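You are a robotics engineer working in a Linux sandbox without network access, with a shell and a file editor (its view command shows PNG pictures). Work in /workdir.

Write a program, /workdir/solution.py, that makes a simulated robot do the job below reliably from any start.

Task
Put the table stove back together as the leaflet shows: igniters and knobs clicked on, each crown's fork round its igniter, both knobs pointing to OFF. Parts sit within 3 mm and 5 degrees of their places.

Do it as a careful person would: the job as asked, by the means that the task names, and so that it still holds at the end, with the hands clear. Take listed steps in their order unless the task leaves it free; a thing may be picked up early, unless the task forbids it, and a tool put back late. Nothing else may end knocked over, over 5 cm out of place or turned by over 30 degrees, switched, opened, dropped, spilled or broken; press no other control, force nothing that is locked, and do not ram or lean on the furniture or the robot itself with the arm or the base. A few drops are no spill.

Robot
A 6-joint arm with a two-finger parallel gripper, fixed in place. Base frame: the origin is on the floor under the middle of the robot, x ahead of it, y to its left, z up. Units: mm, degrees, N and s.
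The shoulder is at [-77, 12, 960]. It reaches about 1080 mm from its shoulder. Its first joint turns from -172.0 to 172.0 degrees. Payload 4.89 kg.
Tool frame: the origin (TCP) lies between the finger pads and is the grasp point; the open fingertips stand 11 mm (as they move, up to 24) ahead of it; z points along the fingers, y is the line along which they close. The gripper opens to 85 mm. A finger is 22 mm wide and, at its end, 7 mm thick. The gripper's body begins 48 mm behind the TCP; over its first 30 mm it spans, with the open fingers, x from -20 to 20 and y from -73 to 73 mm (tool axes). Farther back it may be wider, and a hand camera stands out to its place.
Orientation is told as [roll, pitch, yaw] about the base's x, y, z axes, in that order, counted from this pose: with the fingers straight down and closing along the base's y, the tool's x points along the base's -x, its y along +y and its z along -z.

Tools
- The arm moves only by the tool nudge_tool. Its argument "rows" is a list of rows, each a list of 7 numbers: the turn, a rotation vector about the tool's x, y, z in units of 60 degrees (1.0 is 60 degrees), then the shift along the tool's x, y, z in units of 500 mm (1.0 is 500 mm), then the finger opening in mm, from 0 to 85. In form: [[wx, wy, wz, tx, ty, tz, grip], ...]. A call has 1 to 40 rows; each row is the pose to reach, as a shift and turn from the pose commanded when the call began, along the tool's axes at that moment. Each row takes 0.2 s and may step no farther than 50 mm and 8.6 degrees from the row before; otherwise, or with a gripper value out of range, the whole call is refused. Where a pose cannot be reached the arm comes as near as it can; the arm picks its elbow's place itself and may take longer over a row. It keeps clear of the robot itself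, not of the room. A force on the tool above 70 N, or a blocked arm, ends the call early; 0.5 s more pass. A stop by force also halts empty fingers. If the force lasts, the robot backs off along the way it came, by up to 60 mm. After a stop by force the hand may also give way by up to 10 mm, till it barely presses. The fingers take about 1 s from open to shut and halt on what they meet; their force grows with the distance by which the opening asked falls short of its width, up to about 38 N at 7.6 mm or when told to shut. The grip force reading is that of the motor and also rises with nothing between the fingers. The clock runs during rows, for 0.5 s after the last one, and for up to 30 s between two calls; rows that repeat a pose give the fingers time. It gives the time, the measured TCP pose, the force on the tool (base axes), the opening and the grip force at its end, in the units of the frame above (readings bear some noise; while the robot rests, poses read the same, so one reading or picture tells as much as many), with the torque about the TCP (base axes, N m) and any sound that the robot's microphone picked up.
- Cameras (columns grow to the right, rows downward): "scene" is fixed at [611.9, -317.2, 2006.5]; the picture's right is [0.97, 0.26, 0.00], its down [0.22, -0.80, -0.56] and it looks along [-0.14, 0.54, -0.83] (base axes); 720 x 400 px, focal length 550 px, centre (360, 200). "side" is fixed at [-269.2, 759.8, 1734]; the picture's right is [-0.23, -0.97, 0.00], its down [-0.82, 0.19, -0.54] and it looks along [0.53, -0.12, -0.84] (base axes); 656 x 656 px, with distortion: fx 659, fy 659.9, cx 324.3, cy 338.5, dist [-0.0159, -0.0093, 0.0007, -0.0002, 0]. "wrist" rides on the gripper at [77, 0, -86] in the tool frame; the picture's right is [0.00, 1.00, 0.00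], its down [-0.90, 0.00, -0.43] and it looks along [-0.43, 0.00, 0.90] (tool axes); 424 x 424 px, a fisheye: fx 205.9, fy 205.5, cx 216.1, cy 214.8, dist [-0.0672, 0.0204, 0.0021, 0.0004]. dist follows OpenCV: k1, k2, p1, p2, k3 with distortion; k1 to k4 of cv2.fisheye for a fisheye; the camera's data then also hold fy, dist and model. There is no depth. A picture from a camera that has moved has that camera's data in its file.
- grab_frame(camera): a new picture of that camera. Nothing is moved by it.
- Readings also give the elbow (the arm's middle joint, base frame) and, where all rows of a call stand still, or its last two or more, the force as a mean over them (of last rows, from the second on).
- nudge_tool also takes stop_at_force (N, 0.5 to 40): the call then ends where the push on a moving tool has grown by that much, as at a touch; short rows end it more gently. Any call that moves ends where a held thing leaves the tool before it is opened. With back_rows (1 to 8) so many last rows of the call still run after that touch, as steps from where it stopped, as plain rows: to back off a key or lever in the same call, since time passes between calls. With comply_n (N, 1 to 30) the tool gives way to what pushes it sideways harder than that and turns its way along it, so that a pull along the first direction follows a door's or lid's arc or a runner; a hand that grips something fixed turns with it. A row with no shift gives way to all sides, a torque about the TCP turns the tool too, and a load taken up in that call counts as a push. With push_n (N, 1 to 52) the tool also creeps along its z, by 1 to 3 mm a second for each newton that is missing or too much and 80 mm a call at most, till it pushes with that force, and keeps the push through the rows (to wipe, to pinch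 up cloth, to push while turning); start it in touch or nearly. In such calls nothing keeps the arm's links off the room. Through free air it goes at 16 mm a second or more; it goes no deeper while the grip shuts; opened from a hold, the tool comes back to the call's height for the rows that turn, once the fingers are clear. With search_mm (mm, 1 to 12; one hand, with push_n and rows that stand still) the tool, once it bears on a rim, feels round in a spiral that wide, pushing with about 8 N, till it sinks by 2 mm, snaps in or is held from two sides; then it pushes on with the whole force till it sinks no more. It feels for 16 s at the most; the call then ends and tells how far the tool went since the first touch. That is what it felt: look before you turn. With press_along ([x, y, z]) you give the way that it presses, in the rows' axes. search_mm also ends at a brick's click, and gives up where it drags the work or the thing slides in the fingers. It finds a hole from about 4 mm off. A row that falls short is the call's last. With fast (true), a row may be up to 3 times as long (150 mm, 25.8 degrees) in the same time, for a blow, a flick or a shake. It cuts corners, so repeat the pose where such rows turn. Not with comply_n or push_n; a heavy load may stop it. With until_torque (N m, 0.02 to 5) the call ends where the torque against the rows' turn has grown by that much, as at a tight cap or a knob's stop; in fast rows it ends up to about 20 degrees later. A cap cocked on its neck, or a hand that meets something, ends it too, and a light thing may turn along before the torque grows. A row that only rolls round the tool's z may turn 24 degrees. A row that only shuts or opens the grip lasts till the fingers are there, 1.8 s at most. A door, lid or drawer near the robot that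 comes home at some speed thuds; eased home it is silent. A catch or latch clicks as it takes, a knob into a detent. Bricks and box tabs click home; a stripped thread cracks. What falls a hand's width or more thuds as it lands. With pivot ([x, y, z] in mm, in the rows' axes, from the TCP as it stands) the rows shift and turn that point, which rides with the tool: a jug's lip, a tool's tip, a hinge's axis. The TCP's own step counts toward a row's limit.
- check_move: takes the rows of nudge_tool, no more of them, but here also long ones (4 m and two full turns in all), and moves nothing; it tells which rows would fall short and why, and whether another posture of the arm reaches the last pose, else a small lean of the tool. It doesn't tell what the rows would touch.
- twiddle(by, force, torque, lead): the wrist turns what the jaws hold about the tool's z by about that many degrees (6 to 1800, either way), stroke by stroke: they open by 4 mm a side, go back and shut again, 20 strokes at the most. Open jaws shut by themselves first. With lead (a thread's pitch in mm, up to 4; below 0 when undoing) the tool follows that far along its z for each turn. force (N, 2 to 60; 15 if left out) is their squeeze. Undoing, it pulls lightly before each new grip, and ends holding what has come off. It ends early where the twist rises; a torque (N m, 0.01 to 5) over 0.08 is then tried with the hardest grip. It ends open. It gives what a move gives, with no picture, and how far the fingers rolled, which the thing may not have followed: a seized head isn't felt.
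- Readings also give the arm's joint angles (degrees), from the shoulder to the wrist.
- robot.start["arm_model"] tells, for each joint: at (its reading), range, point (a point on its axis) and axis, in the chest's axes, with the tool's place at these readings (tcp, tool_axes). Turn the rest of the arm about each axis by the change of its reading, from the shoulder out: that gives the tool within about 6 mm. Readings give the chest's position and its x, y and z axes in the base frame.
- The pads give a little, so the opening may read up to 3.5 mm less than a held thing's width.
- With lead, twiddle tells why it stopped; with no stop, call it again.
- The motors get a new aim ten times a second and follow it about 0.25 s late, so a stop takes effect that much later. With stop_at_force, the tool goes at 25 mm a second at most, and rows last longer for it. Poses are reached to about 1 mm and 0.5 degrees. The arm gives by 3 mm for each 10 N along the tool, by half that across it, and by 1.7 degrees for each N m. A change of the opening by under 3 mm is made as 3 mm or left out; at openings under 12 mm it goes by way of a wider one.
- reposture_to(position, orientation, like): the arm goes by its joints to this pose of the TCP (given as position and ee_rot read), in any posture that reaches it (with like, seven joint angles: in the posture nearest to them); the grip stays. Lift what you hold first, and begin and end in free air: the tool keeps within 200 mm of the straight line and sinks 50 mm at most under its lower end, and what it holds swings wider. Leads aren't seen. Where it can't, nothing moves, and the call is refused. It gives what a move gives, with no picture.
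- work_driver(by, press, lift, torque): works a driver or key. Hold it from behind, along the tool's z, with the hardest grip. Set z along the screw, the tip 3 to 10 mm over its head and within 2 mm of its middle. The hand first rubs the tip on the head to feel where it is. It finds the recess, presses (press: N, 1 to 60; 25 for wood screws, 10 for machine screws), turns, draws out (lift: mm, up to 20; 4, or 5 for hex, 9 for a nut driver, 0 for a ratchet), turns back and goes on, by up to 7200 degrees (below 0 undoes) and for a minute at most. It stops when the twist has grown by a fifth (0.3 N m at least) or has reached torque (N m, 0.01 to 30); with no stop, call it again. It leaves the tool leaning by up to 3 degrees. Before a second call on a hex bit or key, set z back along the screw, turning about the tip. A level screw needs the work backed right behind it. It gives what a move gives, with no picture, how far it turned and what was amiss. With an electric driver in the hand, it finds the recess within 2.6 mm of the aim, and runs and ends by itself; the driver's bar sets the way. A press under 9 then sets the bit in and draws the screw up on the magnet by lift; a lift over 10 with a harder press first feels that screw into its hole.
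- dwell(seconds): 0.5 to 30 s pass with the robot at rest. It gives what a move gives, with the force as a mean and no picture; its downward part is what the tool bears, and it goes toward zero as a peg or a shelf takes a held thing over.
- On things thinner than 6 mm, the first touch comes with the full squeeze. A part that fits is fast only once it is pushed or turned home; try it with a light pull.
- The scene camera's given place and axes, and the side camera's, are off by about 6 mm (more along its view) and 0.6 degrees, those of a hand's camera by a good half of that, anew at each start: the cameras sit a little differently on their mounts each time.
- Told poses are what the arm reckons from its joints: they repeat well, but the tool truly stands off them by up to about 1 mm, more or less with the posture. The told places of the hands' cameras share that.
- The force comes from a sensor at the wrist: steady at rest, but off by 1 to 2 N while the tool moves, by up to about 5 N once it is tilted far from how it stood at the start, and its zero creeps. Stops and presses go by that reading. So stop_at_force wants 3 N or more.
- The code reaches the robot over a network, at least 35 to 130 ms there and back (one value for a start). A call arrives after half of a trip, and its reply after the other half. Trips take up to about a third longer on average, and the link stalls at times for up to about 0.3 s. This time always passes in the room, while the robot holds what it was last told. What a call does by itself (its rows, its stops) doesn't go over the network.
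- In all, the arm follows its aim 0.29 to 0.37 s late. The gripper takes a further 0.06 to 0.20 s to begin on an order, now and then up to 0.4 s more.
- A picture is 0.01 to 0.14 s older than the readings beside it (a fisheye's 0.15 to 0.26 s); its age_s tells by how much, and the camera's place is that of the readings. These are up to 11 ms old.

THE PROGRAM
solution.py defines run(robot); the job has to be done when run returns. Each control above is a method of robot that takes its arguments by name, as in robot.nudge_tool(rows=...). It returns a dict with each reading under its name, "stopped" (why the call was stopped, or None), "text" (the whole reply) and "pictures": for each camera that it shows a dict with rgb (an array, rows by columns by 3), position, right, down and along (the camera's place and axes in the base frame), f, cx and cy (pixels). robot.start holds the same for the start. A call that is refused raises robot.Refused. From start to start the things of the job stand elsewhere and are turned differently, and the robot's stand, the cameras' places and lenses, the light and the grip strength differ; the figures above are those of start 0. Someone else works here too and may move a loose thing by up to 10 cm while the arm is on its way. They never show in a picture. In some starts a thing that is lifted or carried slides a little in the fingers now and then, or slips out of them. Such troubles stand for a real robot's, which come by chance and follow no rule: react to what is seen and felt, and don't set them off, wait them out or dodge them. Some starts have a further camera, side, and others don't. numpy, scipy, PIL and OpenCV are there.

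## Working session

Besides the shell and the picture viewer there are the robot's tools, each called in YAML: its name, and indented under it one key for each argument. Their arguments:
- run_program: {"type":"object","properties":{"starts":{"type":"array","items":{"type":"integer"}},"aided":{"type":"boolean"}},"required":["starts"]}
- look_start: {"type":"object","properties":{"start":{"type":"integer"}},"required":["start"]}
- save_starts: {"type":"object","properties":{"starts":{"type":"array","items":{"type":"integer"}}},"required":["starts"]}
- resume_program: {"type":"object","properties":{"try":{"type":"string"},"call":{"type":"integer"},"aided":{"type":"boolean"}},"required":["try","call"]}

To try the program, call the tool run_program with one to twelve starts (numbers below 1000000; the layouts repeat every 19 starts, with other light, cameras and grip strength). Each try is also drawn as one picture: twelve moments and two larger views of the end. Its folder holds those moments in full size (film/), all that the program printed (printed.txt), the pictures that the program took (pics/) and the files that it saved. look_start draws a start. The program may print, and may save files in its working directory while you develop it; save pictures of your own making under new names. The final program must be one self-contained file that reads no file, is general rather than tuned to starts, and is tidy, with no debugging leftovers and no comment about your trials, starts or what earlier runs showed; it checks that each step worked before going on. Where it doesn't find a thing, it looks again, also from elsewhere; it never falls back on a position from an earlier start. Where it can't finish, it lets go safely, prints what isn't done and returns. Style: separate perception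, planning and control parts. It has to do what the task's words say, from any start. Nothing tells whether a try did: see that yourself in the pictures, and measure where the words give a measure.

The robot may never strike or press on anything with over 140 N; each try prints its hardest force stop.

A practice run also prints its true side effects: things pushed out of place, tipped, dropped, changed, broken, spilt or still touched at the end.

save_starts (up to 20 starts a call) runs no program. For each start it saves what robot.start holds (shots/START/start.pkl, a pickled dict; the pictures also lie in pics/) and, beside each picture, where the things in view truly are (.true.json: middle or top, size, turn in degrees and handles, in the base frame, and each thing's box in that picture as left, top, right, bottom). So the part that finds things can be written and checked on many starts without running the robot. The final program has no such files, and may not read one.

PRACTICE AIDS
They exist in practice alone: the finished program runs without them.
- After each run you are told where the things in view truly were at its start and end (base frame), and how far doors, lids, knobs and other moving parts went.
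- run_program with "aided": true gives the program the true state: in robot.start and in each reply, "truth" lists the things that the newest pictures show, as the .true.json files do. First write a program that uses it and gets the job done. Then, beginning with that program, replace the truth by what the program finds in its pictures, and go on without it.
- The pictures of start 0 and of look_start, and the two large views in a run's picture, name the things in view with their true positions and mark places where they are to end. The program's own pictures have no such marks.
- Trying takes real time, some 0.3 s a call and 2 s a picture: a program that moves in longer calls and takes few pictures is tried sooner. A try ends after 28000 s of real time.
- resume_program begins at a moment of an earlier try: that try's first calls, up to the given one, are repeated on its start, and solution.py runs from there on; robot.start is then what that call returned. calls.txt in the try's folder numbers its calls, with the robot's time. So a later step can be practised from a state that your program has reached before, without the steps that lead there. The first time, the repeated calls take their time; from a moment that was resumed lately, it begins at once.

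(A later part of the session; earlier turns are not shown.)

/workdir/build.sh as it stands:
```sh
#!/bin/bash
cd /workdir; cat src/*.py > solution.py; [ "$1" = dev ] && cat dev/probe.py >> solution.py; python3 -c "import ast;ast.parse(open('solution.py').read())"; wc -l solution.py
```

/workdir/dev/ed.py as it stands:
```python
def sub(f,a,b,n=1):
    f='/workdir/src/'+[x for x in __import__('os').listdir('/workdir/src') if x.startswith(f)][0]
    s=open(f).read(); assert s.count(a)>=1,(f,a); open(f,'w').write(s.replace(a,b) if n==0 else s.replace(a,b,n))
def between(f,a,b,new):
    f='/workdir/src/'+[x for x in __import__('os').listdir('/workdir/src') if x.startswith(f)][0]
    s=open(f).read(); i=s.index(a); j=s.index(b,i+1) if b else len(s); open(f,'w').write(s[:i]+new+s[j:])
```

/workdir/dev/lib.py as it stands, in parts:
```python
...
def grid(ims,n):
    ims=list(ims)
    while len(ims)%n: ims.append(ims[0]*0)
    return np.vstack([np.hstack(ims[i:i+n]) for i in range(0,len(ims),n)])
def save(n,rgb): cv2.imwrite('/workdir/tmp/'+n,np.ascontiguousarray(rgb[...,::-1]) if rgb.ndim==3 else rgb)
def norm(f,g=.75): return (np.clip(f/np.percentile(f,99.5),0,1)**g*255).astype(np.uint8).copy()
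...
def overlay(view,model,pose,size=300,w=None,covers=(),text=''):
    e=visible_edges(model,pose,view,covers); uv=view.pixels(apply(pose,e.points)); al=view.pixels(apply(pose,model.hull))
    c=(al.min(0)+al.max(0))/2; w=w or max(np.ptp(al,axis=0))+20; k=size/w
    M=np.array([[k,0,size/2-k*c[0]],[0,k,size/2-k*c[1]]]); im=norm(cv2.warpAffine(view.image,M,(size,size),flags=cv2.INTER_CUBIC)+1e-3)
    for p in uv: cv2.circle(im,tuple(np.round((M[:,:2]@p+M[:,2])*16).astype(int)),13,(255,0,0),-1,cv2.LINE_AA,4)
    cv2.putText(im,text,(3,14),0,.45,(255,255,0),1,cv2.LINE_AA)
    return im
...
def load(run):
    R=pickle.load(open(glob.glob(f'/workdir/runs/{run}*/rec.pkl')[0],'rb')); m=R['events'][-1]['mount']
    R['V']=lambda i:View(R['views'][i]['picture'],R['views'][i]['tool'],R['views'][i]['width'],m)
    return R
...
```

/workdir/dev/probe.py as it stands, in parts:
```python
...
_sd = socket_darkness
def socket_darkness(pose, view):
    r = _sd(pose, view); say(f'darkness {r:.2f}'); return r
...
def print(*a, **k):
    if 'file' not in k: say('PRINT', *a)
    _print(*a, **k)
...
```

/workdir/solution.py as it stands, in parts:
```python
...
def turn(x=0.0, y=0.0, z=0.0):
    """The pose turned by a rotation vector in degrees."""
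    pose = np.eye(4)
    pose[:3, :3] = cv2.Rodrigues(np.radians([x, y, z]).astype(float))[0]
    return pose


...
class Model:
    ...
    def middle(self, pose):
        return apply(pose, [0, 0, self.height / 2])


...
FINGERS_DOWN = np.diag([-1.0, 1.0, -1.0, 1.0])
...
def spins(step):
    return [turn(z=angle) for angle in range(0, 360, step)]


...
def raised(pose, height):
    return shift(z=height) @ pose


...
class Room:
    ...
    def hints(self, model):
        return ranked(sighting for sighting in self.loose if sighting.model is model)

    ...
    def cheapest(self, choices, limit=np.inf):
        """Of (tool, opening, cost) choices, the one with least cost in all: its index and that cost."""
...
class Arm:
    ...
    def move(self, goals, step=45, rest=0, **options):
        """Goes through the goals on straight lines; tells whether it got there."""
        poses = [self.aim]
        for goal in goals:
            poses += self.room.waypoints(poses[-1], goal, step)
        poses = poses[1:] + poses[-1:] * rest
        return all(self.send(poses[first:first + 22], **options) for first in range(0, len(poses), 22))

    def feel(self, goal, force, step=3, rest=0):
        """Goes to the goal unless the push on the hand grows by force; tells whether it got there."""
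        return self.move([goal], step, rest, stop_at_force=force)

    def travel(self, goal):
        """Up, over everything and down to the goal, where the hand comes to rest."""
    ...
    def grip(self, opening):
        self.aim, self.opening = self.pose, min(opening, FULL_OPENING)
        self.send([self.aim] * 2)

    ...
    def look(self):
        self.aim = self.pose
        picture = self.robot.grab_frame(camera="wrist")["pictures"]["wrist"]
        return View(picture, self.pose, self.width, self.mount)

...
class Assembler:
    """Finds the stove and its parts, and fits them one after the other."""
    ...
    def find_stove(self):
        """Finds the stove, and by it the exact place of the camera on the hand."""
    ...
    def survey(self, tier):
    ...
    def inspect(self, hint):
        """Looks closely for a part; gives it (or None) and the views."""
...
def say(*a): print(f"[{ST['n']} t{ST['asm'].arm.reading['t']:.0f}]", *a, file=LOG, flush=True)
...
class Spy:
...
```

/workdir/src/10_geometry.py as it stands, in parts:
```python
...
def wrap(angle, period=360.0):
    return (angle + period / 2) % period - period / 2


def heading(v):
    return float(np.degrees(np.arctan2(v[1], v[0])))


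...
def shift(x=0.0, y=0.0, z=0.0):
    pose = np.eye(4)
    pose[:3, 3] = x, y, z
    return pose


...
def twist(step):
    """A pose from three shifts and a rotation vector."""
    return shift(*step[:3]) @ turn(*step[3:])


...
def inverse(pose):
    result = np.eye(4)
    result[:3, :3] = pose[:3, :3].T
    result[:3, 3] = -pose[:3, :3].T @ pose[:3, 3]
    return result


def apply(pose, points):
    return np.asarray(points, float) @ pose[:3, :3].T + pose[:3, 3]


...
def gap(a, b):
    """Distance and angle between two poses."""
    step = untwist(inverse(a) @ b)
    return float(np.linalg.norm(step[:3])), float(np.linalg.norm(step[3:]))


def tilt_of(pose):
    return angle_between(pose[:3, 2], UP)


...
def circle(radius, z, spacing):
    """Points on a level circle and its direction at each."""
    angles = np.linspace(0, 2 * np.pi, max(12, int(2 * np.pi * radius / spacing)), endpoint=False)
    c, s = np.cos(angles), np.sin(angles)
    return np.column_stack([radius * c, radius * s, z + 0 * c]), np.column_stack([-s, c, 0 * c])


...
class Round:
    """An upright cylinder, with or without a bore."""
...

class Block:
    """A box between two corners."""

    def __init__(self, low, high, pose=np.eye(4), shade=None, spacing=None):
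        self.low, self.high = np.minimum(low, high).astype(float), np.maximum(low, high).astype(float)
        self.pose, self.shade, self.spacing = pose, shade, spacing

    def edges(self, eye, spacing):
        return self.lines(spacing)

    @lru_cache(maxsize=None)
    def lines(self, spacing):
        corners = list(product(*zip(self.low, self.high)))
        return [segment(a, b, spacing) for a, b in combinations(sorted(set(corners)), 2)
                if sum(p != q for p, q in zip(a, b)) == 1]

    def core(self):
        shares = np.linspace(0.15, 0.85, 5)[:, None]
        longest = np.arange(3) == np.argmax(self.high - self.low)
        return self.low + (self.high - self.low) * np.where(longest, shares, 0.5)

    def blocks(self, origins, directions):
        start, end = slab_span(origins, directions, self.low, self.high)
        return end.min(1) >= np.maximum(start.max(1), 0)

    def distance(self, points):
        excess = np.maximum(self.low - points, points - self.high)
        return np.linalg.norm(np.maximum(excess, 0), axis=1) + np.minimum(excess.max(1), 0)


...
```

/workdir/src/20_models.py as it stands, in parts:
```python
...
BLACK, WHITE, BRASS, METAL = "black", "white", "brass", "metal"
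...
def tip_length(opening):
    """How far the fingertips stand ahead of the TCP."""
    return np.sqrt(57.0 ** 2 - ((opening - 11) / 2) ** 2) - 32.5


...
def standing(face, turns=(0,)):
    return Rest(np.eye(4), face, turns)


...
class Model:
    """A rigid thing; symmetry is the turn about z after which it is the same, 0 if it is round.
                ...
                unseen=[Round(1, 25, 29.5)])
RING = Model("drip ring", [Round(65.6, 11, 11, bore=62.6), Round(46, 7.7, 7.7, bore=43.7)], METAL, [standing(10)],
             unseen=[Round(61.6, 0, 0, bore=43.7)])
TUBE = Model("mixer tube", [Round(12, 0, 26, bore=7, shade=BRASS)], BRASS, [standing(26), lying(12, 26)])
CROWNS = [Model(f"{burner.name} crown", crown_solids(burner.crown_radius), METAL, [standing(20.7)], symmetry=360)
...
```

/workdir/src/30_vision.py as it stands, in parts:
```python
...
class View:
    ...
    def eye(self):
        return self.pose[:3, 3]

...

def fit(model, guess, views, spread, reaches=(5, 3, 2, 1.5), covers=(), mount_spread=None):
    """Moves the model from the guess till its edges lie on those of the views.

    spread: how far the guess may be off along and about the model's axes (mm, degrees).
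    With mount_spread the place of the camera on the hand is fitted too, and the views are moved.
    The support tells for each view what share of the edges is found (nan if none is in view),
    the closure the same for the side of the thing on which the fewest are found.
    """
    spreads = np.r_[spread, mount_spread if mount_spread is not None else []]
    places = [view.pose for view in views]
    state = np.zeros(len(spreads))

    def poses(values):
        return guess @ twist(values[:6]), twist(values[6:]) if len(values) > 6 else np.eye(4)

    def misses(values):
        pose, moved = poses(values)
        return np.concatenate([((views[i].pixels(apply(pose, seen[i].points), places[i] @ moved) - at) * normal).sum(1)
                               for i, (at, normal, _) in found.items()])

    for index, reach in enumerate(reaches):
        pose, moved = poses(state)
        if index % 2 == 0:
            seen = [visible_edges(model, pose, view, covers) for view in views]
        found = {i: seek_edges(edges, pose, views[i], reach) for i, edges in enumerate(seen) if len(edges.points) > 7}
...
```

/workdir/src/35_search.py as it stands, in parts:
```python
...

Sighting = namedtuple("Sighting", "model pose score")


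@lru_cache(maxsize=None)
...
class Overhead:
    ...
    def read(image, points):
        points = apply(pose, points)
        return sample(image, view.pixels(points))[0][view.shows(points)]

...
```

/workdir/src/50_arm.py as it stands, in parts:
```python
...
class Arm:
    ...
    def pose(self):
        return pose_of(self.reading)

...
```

View /workdir/tmp/a.png

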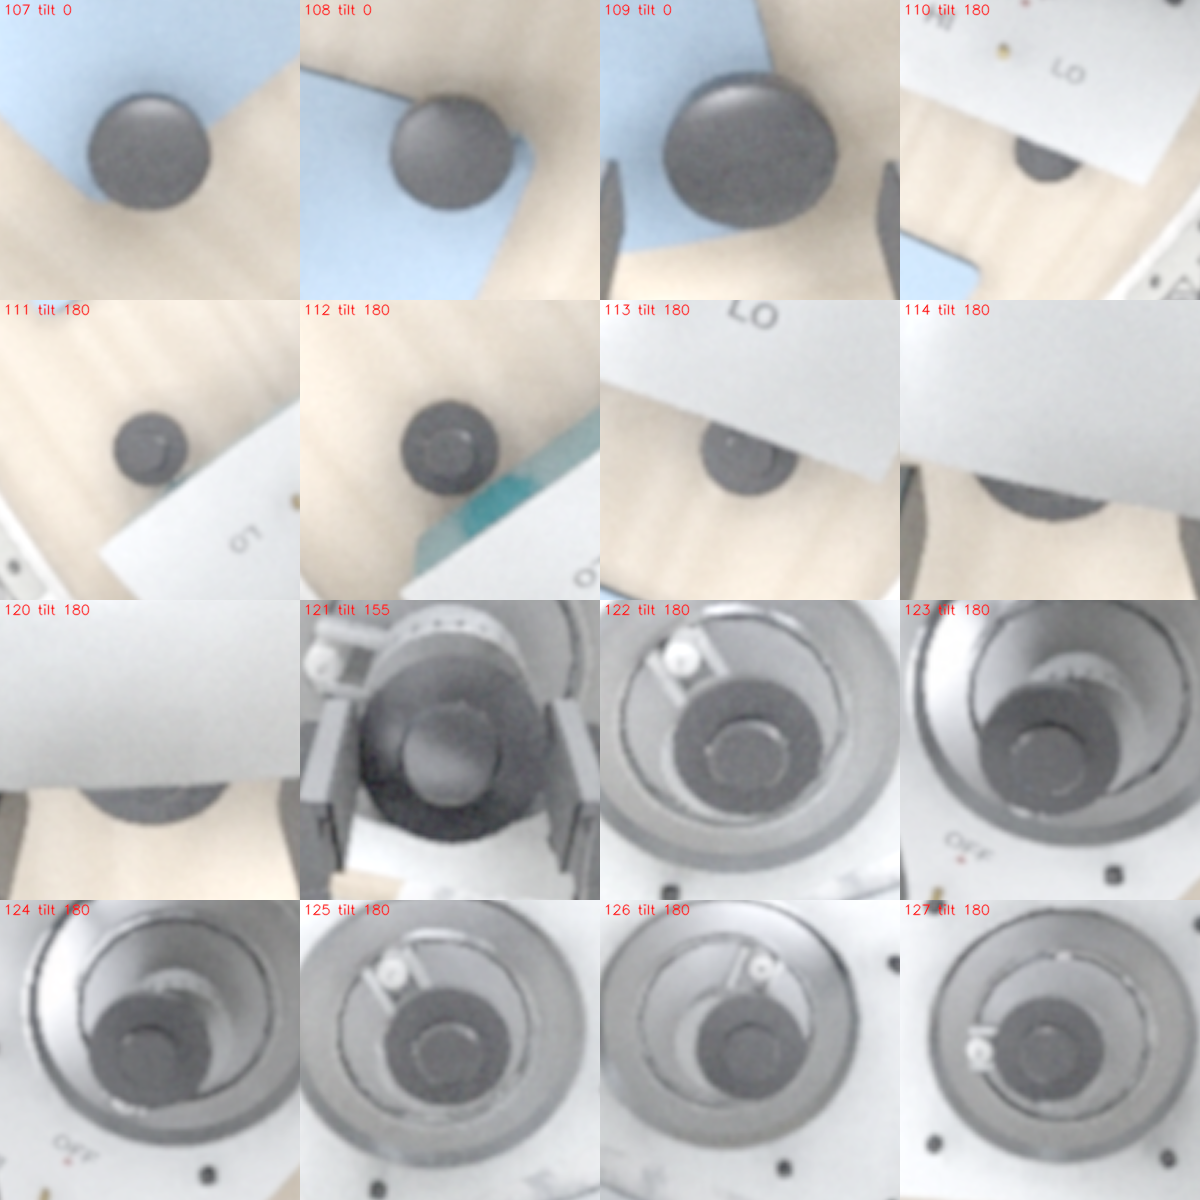

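```bash
cd /workdir; python3 - <<'EOF'
exec(open('dev/ed.py').read())
# ---- ring model: rims that are seen, walls that only hide
sub('10','''class Block:''','''class Lip(Round):
    """A wall round a bore, of which only some circles (radius, height) show as edges."""

    def __init__(self, radius, low, high, bore, circles):
        super().__init__(radius, low, high, bore)
        self.circles = circles

    def edges(self, eye, spacing):
        return [circle(radius, z, spacing) for radius, z in self.circles]


class Block:''')
between('20','RING = Model','TUBE = Model','''RING = Model("drip ring", [Lip(65, 2.6, 10.6, 62, [(65.4, 11), (61.3, 2.2)]),
                           Lip(46, 0.3, 7.4, 43.6, [(43.4, 7.7), (43.5, 0)])], METAL, [standing(10)],
             unseen=[Round(65.6, 0, 0, bore=55)])
''')
# ---- fit about any frame
sub('30','''def fit(model, guess, views, spread, reaches=(5, 3, 2, 1.5), covers=(), mount_spread=None):''','''def fit(model, guess, views, spread, reaches=(5, 3, 2, 1.5), covers=(), mount_spread=None, pivot=None):''')
sub('30','''    spread: how far the guess may be off along and about the model's axes (mm, degrees).''','''    spread: how far the guess may be off along and about the axes of the pivot, or else of the model.''')
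sub('30','''    state = np.zeros(len(spreads))

    def poses(values):
        return guess @ twist(values[:6]), twist(values[6:]) if len(values) > 6 else np.eye(4)
''','''    state = np.zeros(len(spreads))
    pivot = guess if pivot is None else pivot
    offside = inverse(pivot) @ guess

    def poses(values):
        return pivot @ twist(values[:6]) @ offside, twist(values[6:]) if len(values) > 6 else np.eye(4)
''')
sub('35','''def socket_darkness''','''def spot_held(hold, view, covers):
    """The held part's pose in the hand, where it may have slid, swung or sagged between the pads."""
    pads = view.tool @ shift(z=tip_length(hold.width) - 5)
    sags = (0, 5, 10, 15) if hold.model is RING else (0,)
    side = -np.sign(hold.pose[1, 3])
    slides = [np.array([x, 0, z, side * sag, swing, 0]) for sag in sags for swing in (0, -7, 7, -14, 14)
              for x, z in ((0, 0), (0, 4), (-4, 0), (4, 0))]
    best, merit = hold.pose, 0.25
    for slide in slides:
        guess = pads @ twist(slide) @ inverse(pads) @ view.tool @ hold.pose
        result = fit(hold.model, guess, [view], [1.5, 0.5, 1, 2 if len(sags) > 1 else 0.5, 2, 1.5], (5, 4, 3, 2, 1.5),
                     covers, pivot=pads)
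        distance, angle = gap(pads, result.pose @ inverse(view.tool @ hold.pose) @ pads)
        if result.support[0] - 0.01 * distance - 0.003 * angle > merit:
            best, merit = inverse(view.tool) @ result.pose, result.support[0] - 0.01 * distance - 0.003 * angle
    return best


def socket_darkness''')
sub('35','''Sighting = namedtuple("Sighting", "model pose score")
''','''Sighting = namedtuple("Sighting", "model pose score")
Hold = namedtuple("Hold", "model pose width")
''')
sub('35','def spot_held(hold, view, covers):','def spot_held(hold, view):')
sub('35',''' (5, 4, 3, 2, 1.5),
                     covers, pivot=pads)''',''' (5, 4, 3, 2, 1.5),
                     pivot=pads)''')
EOF
cd dev; cat > t23.py <<'EOF'
exec(open('lib.py').read())
TRUE = {'large crown': 'large burner crown', 'small crown': 'small burner crown', 'large cap': 'large burner cap', 'small cap': 'small burner cap', 'knob': 'stove knob'}
rows={}
for run in sorted(glob.glob('../runs/'+sys.argv[1]+'*')):
    R=load(os.path.basename(run)); last=None
    for e in R['events']:
        if e['kind']=='hold' and (last=='pick' or len(sys.argv)>2):
            M=BY[e['held'][0]]; v=R['V'](e['last']); cen=lambda p:apply(v.tool@p,(M.hull.min(0)*[1,1,0]+M.hull.max(0))/2)
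            T=[t for t in R['views'][e['last']]['truth'] if t['name']==TRUE.get(M.name,M.name)]
            if not T: continue
            t=min(T,key=lambda t:np.linalg.norm(cen(e['before'])-t['centre'])); t0=time.time()
            if t['tilt']>90 : continue
            new=spot_held(Hold(M,e['before'],R['views'][e['last']]['width']),v)
            err=lambda p:np.r_[v.tool[:3,:3].T@(cen(p)-t['centre']),tilt_of(v.tool@p)-t['tilt'],wrap(heading((v.tool@p)[:3,0])-t['yaw'],M.symmetry) if M.symmetry else 0]
            rows.setdefault(M.name,[]).append([err(e['before']),err(e['held'][1]),err(new)])
            if np.abs(err(new)[:2]).max()>1.6 or abs(err(new)[3])>2.5: print(run[-12:],e['last'],M.name,err(e['before']),err(new),round(time.time()-t0,1))
        last=e['kind']
for n,a in rows.items():
    a=np.array(a); print(n,len(a)); [print('  ',k,a[:,i].mean(0),a[:,i].std(0)) for i,k in enumerate(('nom','run','new'))]
EOF
python3 t23.py 015
```

```text
/015_start41 43 igniter [-0.04 -0.37 -0.62 -1.8   0.  ] [-2.65 -0.54  2.67  3.15  0.  ] 0.1
/015_start41 91 drip ring [  0.13  -2.44  -8.29 -10.86   0.  ] [-0.79 -1.55 -4.03 -7.06  0.  ] 1.4
/015_start41 100 drip ring [ 0.37 -2.22 -7.81 -9.59  0.  ] [-0.75 -1.23 -4.73 -6.8   0.  ] 1.4
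/015_start41 202 knob [-0.54 -0.82  0.48 -0.64 -0.1 ] [-1.86 -0.99  1.68 -0.46 -0.29] 0.2
/015_start48 15 igniter [ 0.03 -0.04 -0.5   0.2   0.  ] [-0.01 -0.02 -0.59  5.62  0.  ] 0.1
/015_start48 32 igniter [-1.21  0.06 -0.41  0.28  0.  ] [-1.22  0.08 -0.43  6.37  0.  ] 0.1
/015_start48 44 drip ring [ -0.24  -2.71  -7.93 -10.59   0.  ] [-0.13 -1.94 -5.4  -6.71  0.  ] 1.4
/015_start48 53 drip ring [ -0.21  -3.25  -8.69 -11.9    0.  ] [ -0.21  -3.25  -8.69 -11.9    0.  ] 1.4
/015_start48 62 drip ring [ 0.06 -2.77 -6.25 -9.28  0.  ] [-0.23 -2.13 -4.94 -5.62  0.  ] 1.5
/015_start48 86 mixer tube [-1.08  0.31  2.5  -3.    0.  ] [-1.73  0.26  1.65 -1.37  0.  ] 0.2
/015_start48 104 large cap [-0.06  0.17  1.29  0.28  0.  ] [2.07 0.15 1.55 6.99 0.  ] 0.2
igniter 8
   nom [-0.29 -0.26 -0.09 -0.24  0.  ] [0.69 0.26 0.51 0.86 0.  ]
   run [-0.59 -0.33 -0.14 -0.22  0.  ] [0.63 0.48 0.54 0.85 0.  ]
   new [-0.79 -0.23  0.11  1.89  0.  ] [0.97 0.41 1.09 2.65 0.  ]
drip ring 17
   nom [-0.24 -0.76 -2.72 -3.87  0.  ] [0.54 1.53 3.59 4.46 0.  ]
   run [-0.23 -0.67 -3.84 -2.77  0.  ] [0.5  1.46 2.8  5.1  0.  ]
   new [-0.16 -0.58 -2.28 -2.28  0.  ] [0.58 1.03 2.36 3.71 0.  ]
mixer tube 9
   nom [-0.53  0.04  0.76 -0.97  0.  ] [0.32 0.27 0.8  1.49 0.  ]
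   run [-0.81 -0.07  0.76 -0.41  0.  ] [0.54 0.29 0.6  1.3  0.  ]
   new [-0.78 -0.03  0.73  0.09  0.  ] [0.47 0.28 0.56 1.04 0.  ]
large crown 3
   nom [ 0.01 -0.1  -0.09 -0.04  0.33] [0.3  0.23 0.23 0.32 0.26]
   run [-0.4  -0.07  0.33  0.7   0.08] [0.33 0.33 0.25 0.16 0.29]
   new [-0.31 -0.06  0.24  0.53  0.08] [0.24 0.32 0.3  0.41 0.28]
small crown 3
   nom [ 0.31 -0.12  0.22  0.32  0.2 ] [0.23 0.21 0.28 0.08 0.37]
   run [-0.19 -0.17  0.62  1.28  0.24] [0.35 0.09 0.6  0.23 0.92]
   new [-0.34 -0.16  0.91  1.3   0.18] [0.69 0.1  1.08 0.57 1.  ]
large cap 3
   nom [ 0.13 -0.02  1.49  0.28  0.  ] [0.32 0.21 0.14 0.11 0.  ]
   run [ 1.16 -0.05  1.06  1.13  0.  ] [1.32 0.1  0.98 0.99 0.  ]
   new [ 0.67 -0.04  1.93  2.83  0.  ] [1.12 0.15 0.32 2.94 0.  ]
small cap 2
   nom [ 0.06  0.02  2.42 -1.54  0.  ] [0.22 0.19 0.63 1.04 0.  ]
   run [-0.05 -0.05  2.13 -1.19  0.  ] [0.3  0.31 0.79 1.13 0.  ]
   new [-0.09 -0.01  2.21 -1.01  0.  ] [0.16 0.25 0.59 1.41 0.  ]
pan support 4
   nom [-0.41  0.02 -1.97 -0.84 -0.07] [0.52 0.2  1.09 1.76 0.19]
   run [ 0.37  0.02 -2.07 -0.3  -0.03] [0.6  0.06 0.47 1.12 0.21]
   new [ 0.28  0.01 -1.68  0.17 -0.06] [0.44 0.1  0.32 0.26 0.22]
knob 4
   nom [-0.25 -0.37  0.7  -0.2   0.12] [0.18 0.39 0.45 0.56 0.15]
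   run [-0.94 -0.42  1.22 -0.24  0.16] [0.32 0.4  0.32 0.54 0.23]
   new [-1.25 -0.42  1.67  0.36  0.06] [0.42 0.39 0.21 0.59 0.32]
```

```bash
cd /workdir/dev; cat > t19.py <<'EOF'
exec(open('lib.py').read())
ims=[]
for run,ids in (('015_start41',(91,100,49)),('015_start48',(44,53,62))):
    R=load(run)
    for e in R['events']:
        if e['kind']=='hold' and e['last'] in ids:
            v=R['V'](e['last']); w=R['views'][e['last']]['width']; new=spot_held(Hold(RING,e['before'],w),v)
            ims.append(overlay(v,RING,v.tool@new,450,280,text=f"{e['last']} w {w} tilt {tilt_of(v.tool@new):.0f}"))
save('a.png',grid(ims,3))
EOF
python3 t19.py; grep -n -A3 "hold 44\|hold 53\|hold 62" ../runs/015_start48/log.txt | cut -c1-200 | head -20;  grep -B3 "hold 44" ../runs/015_start48/log.txt | cut -c1-200
```

```text
50:[172 t349] hold 44 moved [ 0.  0. -0.] [0. 0. 0.] drip ring at [100.4  34.1  44.9] tilt 0 score 1.00 ERR [ 1.1 -2.4  7.9] truetilt 11
51-[172 t349] stovefit True [-0.3  0.5  0.1  0.  -0.  -0. ]
52-[174 t350]    call {'stop_at_force': 4} [127.   81.4  55.9] F [1.0, -1.4, -0.7] w 22.8 stopped in row 9: F
53-[179 t358] hold 45 moved [ 0.  0. -0.] [ 0.  0. -0.] drip ring at [100.7  36.7  47.9] tilt 0 score 1.00 ERR [ 0.8 -2.5  6.1] truetilt 10
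--
75:[232 t444] hold 53 moved [-0.  0. -0.] [0. 0. 0.] drip ring at [99.9 33.9 45.4] tilt 0 score 1.00 ERR [ 1.3 -3.   8.7] truetilt 12
76-[232 t444] stovefit True [ 0.4  0.4  0.  -0.  -0.   0.1]
77-[234 t445]    call {'stop_at_force': 4} [127.2  81.7  48.7] F [1.8, -0.7, 1.0] w 22.0 stopped in row 14: F
78-[239 t454] hold 54 moved [0. 0. 0.] [ 0.  0. -0.] drip ring at [99.3 35.9 46.9] tilt 0 score 1.00 ERR [ 1.2 -2.6  7.2] truetilt 11
--
100:[292 t538] hold 62 moved [-0.  0. -0.] [0. 0. 0.] drip ring at [100.5  34.5  48.1] tilt 1 score 1.00 ERR [ 0.8 -2.6  6.3] truetilt 10
101-[292 t538] stovefit True [ 0.2 -0.1 -0.1  0.  -0.  -0. ]
102-[294 t539]    call {'stop_at_force': 4} [126.7  82.8  29.5] F [0.6, -0.1, 0.8] w 22.8 stopped in row 22: F
103-[294 t544] inserted True [-0.4  0.5  0.4]
[161 t324] examine [41, 42] hint 0.48 drip ring at [-45.5 398.4 -47.2] tilt 0 score 0.32 ERR [ 0.6 -0.1 -1.1] truetilt 0
[161 t324] plan seats=True cost 1.8 graspcost 0.0 open 39 lean 0 posture [650.5  -1.9] took 3.6
[168 t342] picked 22.8
[172 t349] hold 44 moved [ 0.  0. -0.] [0. 0. 0.] drip ring at [100.4  34.1  44.9] tilt 0 score 1.00 ERR [ 1.1 -2.4  7.9] truetilt 11
```

View /workdir/tmp/a.png

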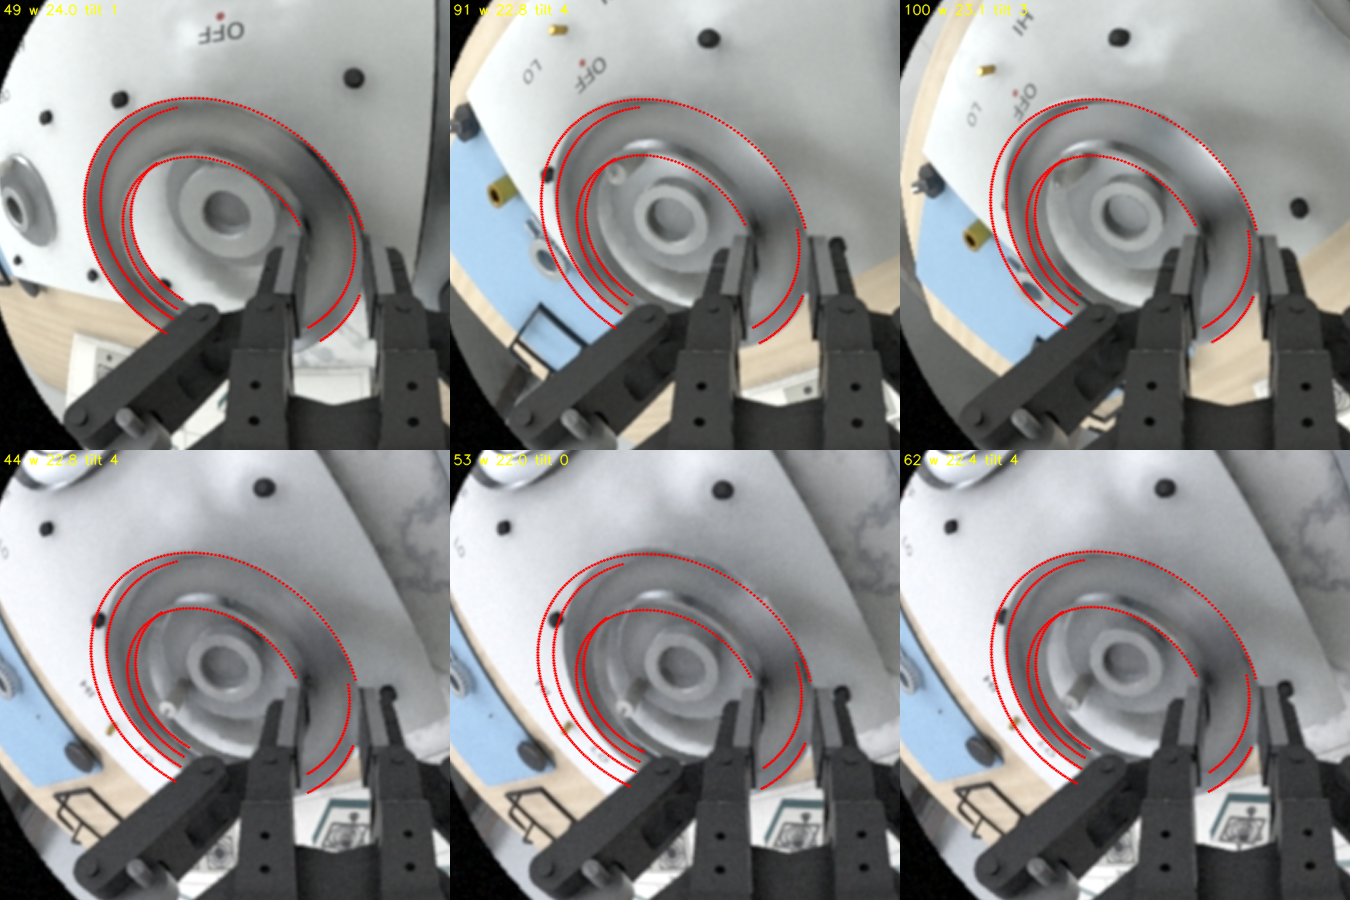

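```bash
cd /workdir; python3 - <<'EOF'
exec(open('dev/ed.py').read())
sub('35','side = -np.sign(hold.pose[1, 3])','side = np.sign(hold.pose[1, 3])')
EOF
cat > dev/e9.py <<'EOF'

def run(robot):
    A = Assembler(Spy(robot)); A.find_stove(); A.survey(0); arm, room = A.arm, A.room
    variants = [('across3.5', 53.8, 3.5, 0, 39), ('across1', 53.8, 1, 0, 39), ('roll9', 53.8, 4, 9, 39), ('roll14', 53.8, 4.5, 14, 39), ('lip', 63.5, 3.5, 0, 12), ('lip-12', 63.5, 4.5, -12, 12)]
    hint = min(room.hints(RING)[:2], key=lambda h: np.linalg.norm(h.pose[:2, 3]))
    for name, y, low, roll, opening in variants * 2:
        g, views = A.inspect(hint); hint = g
        tools = [g.pose @ spin @ shift(0, y, low) @ turn(x=roll) @ flip @ FINGERS_DOWN @ shift(z=-tip_length(23 if y < 60 else 4)) for spin in spins(17) for flip in spins(180)]
        tool = tools[room.cheapest([(t, opening, 0) for t in tools])[0]]
        arm.opening = opening; arm.travel(raised(tool, 20)); ok = arm.feel(tool, 4); arm.grip(0); w = arm.width; P = arm.pose
        nominal = inverse(P) @ g.pose; out = []
        for goal in ([raised(P, 70)], [shift(60, 0, 70) @ P, shift(0, 0, 70) @ P] * 2):
            arm.move(goal, rest=2); v = arm.look(); c = RING.middle(arm.pose @ nominal)
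            t = min([t for t in ST['truth'] if t['name'] == 'drip ring'], key=lambda t: np.linalg.norm(c - t['centre']))
            d = P[:3, :3].T @ (t['centre'] - c); out.append(f"tilt {t['tilt']} d {d * [1, np.sign(nominal[1, 3]), 1]} w {arm.width}")
        say('RES', name, ok, w, ' | '.join(out))
        arm.move([raised(P, 20)]); arm.feel(raised(P, 0.5), 6); arm.grip(opening); arm.move([raised(arm.aim, 30)])
    pickle.dump(REC, open('rec.pkl', 'wb'))
EOF
./build.sh dev; cat dev/e9.py >> solution.py
```

```text
1653 solution.py
```

run_program:
  starts: [41,48]
  aided: true

```text
start 41: the program ran to its end; ended at 419 s after 232 calls; force stops 0; side effects: none; picture: runs/016_start41/film.png
truly, at the start (base frame, mm): table stove middle [458.0, 543.0, 778.0], turned -45.0 degrees; drip ring middle [115.0, 780.0, 754.0], turned -45.0 degrees; mixer tube middle [225.0, 692.0, 761.0], turned -45.0 degrees; large burner crown middle [286.0, 751.0, 758.0], turned -118.0 degrees; large burner cap middle [371.0, 838.0, 756.0], turned -45.0 degrees; pan support middle [264.0, 932.0, 777.0], turned 41.0 degrees; drip ring middle [695.0, 200.0, 754.0], turned -45.0 degrees; mixer tube middle [607.0, 310.0, 761.0], turned -45.0 degrees; small burner crown middle [655.0, 359.0, 758.0], turned -45.0 degrees; small burner cap middle [769.0, 482.0, 756.0], turned -70.0 degrees; pan support middle [858.0, 336.0, 777.0], turned 144.0 degrees; igniter middle [213.0, 738.0, 753.0], turned -55.0 degrees; stove knob middle [162.0, 663.0, 761.0], turned -88.0 degrees; igniter middle [742.0, 411.0, 753.0], turned 97.0 degrees; stove knob middle [551.0, 246.0, 761.0], turned -175.0 degrees
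truly, at the end (base frame, mm): table stove middle [458.0, 543.0, 778.0], turned -45.0 degrees; drip ring middle [115.0, 780.0, 754.0], turned -45.0 degrees; mixer tube middle [225.0, 692.0, 761.0], turned -45.0 degrees; large burner crown middle [286.0, 751.0, 758.0], turned -118.0 degrees; large burner cap middle [371.0, 838.0, 756.0], turned -45.0 degrees; pan support middle [264.0, 932.0, 777.0], turned 41.0 degrees; drip ring middle [698.0, 203.0, 754.0], turned -48.0 degrees; mixer tube middle [607.0, 310.0, 761.0], turned -45.0 degrees; small burner crown middle [655.0, 359.0, 758.0], turned -45.0 degrees; small burner cap middle [769.0, 482.0, 756.0], turned -70.0 degrees; pan support middle [858.0, 336.0, 777.0], turned 144.0 degrees; igniter middle [213.0, 738.0, 753.0], turned -55.0 degrees; stove knob middle [162.0, 663.0, 761.0], turned -88.0 degrees; igniter middle [745.0, 411.0, 753.0], turned 9.0 degrees; stove knob middle [551.0, 246.0, 761.0], turned -175.0 degrees; blue drying board middle [723.0, 299.0, 748.0], turned -45.0 degrees

start 48: the program ran to its end; ended at 433 s after 232 calls; force stops 0; side effects: none; picture: runs/016_start48/film.png
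truly, at the start (base frame, mm): table stove middle [485.0, 523.0, 778.0], turned 50.0 degrees; drip ring middle [151.0, 745.0, 754.0], turned -45.0 degrees; mixer tube middle [241.0, 654.0, 761.0], turned 79.0 degrees; large burner crown middle [311.0, 707.0, 758.0], turned -45.0 degrees; large burner cap middle [431.0, 810.0, 756.0], turned 135.0 degrees; pan support middle [273.0, 867.0, 777.0], turned -45.0 degrees; drip ring middle [717.0, 187.0, 754.0], turned -41.0 degrees; mixer tube middle [561.0, 296.0, 753.0], turned -166.0 degrees; small burner crown middle [691.0, 323.0, 758.0], turned -45.0 degrees; small burner cap middle [763.0, 450.0, 756.0], turned -9.0 degrees; pan support middle [902.0, 394.0, 775.0], turned 35.0 degrees; igniter middle [315.0, 605.0, 745.0], turned -113.0 degrees; stove knob middle [206.0, 593.0, 761.0], turned -72.0 degrees; igniter middle [738.0, 378.0, 762.0], turned -45.0 degrees; stove knob middle [558.0, 212.0, 759.0], turned -129.0 degrees; grey drying board middle [250.0, 773.0, 748.0], turned -45.0 degrees
truly, at the end (base frame, mm): table stove middle [485.0, 523.0, 778.0], turned 50.0 degrees; drip ring middle [151.0, 745.0, 754.0], turned -45.0 degrees; mixer tube middle [241.0, 654.0, 761.0], turned 79.0 degrees; large burner crown middle [311.0, 707.0, 758.0], turned -45.0 degrees; large burner cap middle [431.0, 810.0, 756.0], turned 135.0 degrees; pan support middle [273.0, 867.0, 777.0], turned -45.0 degrees; drip ring middle [721.0, 180.0, 754.0], turned -53.0 degrees; mixer tube middle [561.0, 296.0, 753.0], turned -166.0 degrees; small burner crown middle [691.0, 323.0, 758.0], turned -45.0 degrees; small burner cap middle [763.0, 450.0, 756.0], turned -9.0 degrees; pan support middle [902.0, 394.0, 775.0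], turned 35.0 degrees; igniter middle [315.0, 605.0, 745.0], turned -113.0 degrees; stove knob middle [206.0, 593.0, 761.0], turned -72.0 degrees; igniter middle [738.0, 378.0, 762.0], turned -45.0 degrees; stove knob middle [557.0, 212.0, 759.0], turned -129.0 degrees; blue drying board middle [759.0, 264.0, 748.0], turned -45.0 degrees
```

```bash
cd /workdir; for s in 41 48; do grep RES runs/016_start$s/log.txt | sort -k4,4 -s | cut -d' ' -f4-; echo; done
```

```text
across1 True 23.1 tilt 14 d [ 0.9 -2.4 10. ] w 21.6 | tilt 13 d [ 1.  -3.2  9.6] w 21.6
across1 True 24.0 tilt 5 d [-0.3 -0.7  4.2] w 23.7 | tilt 6 d [0.2 0.2 4.8] w 23.7
across3.5 True 22.8 tilt 12 d [ 1.4 -3.7  8.9] w 21.3 | tilt 12 d [ 1.7 -3.2  8.9] w 21.3
across3.5 True 22.5 tilt 12 d [ 1.5 -1.3  9.5] w 20.7 | tilt 11 d [ 1.4 -1.   9.4] w 20.7
lip True 6.0 tilt 14 d [ 4.3 -3.6 13. ] w 4.5 | tilt 14 d [ 4.4 -4.  13.8] w 4.5
lip True 3.9 tilt 14 d [ 3.1 -4.6 13.7] w 2.7 | tilt 14 d [ 3.6 -4.3 14.6] w 2.7
lip-12 True 5.7 tilt 2 d [-2.  -2.4  0.6] w 5.7 | tilt 2 d [-1.9 -2.3  0.6] w 5.7
lip-12 True 3.3 tilt 2 d [-5.1 -3.2  0.8] w 3.3 | tilt 2 d [-4.6 -3.5  1.6] w 3.3
roll14 True 24.0 tilt 5 d [0.1 2.  5.9] w 23.7 | tilt 5 d [-0.7  2.   5.4] w 23.7
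roll14 True 23.7 tilt 6 d [0.9 1.1 5.7] w 22.8 | tilt 8 d [0.7 1.7 8.2] w 22.5
roll9 True 23.1 tilt 25 d [ 0.5 -2.3 22. ] w 19.5 | tilt 25 d [ 0.8 -2.6 21.4] w 19.5
roll9 True 25.2 tilt 5 d [-0.5  1.9  5.3] w 24.3 | tilt 5 d [-0.3  1.2  5.3] w 24.3

across1 True 23.6 tilt 15 d [ 0.3 -2.4 10.3] w 22.4 | tilt 15 d [ 0.7 -3.1 10.7] w 22.4
across1 True 23.2 tilt 15 d [ 1.3 -3.2 10.5] w 21.6 | tilt 15 d [ 1.7 -3.4 10.6] w 21.6
across3.5 True 21.2 tilt 11 d [ 1.  -1.7  9. ] w 19.6 | tilt 11 d [ 0.3 -1.9  8.9] w 19.6
across3.5 True 23.6 tilt 13 d [ 0.9 -1.4  9.1] w 22.4 | tilt 13 d [ 0.7 -2.   9.6] w 22.0
lip True 7.2 tilt 14 d [-0.  -3.7 14.2] w 5.6 | tilt 14 d [ 0.3 -4.2 14. ] w 5.6
lip True 7.2 tilt 14 d [ 0.6 -3.1 13.9] w 5.6 | tilt 14 d [ 1.3 -3.4 14.5] w 5.6
lip-12 True 2.8 tilt 3 d [-3.8 -3.8  1.6] w 2.8 | tilt 3 d [-3.7 -4.   1.7] w 2.8
lip-12 True 5.6 tilt 2 d [ 1.7 -2.7  1.6] w 5.6 | tilt 2 d [ 2.1 -2.5  1.8] w 5.6
roll14 True 25.2 tilt 7 d [0.  1.7 7.3] w 24.4 | tilt 7 d [-0.3  1.5  8. ] w 24.4
roll14 True 24.4 tilt 11 d [-1.   2.5 10.3] w 23.2 | tilt 11 d [-1.1  2.3  9.7] w 23.2
roll9 True 24.8 tilt 5 d [-0.7  1.2  5.6] w 24.4 | tilt 5 d [-0.9  0.8  5.1] w 24.4
roll9 True 24.0 tilt 21 d [ 0.8 -1.9 17.9] w 20.0 | tilt 21 d [ 1.7 -2.5 18.3] w 20.0
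```

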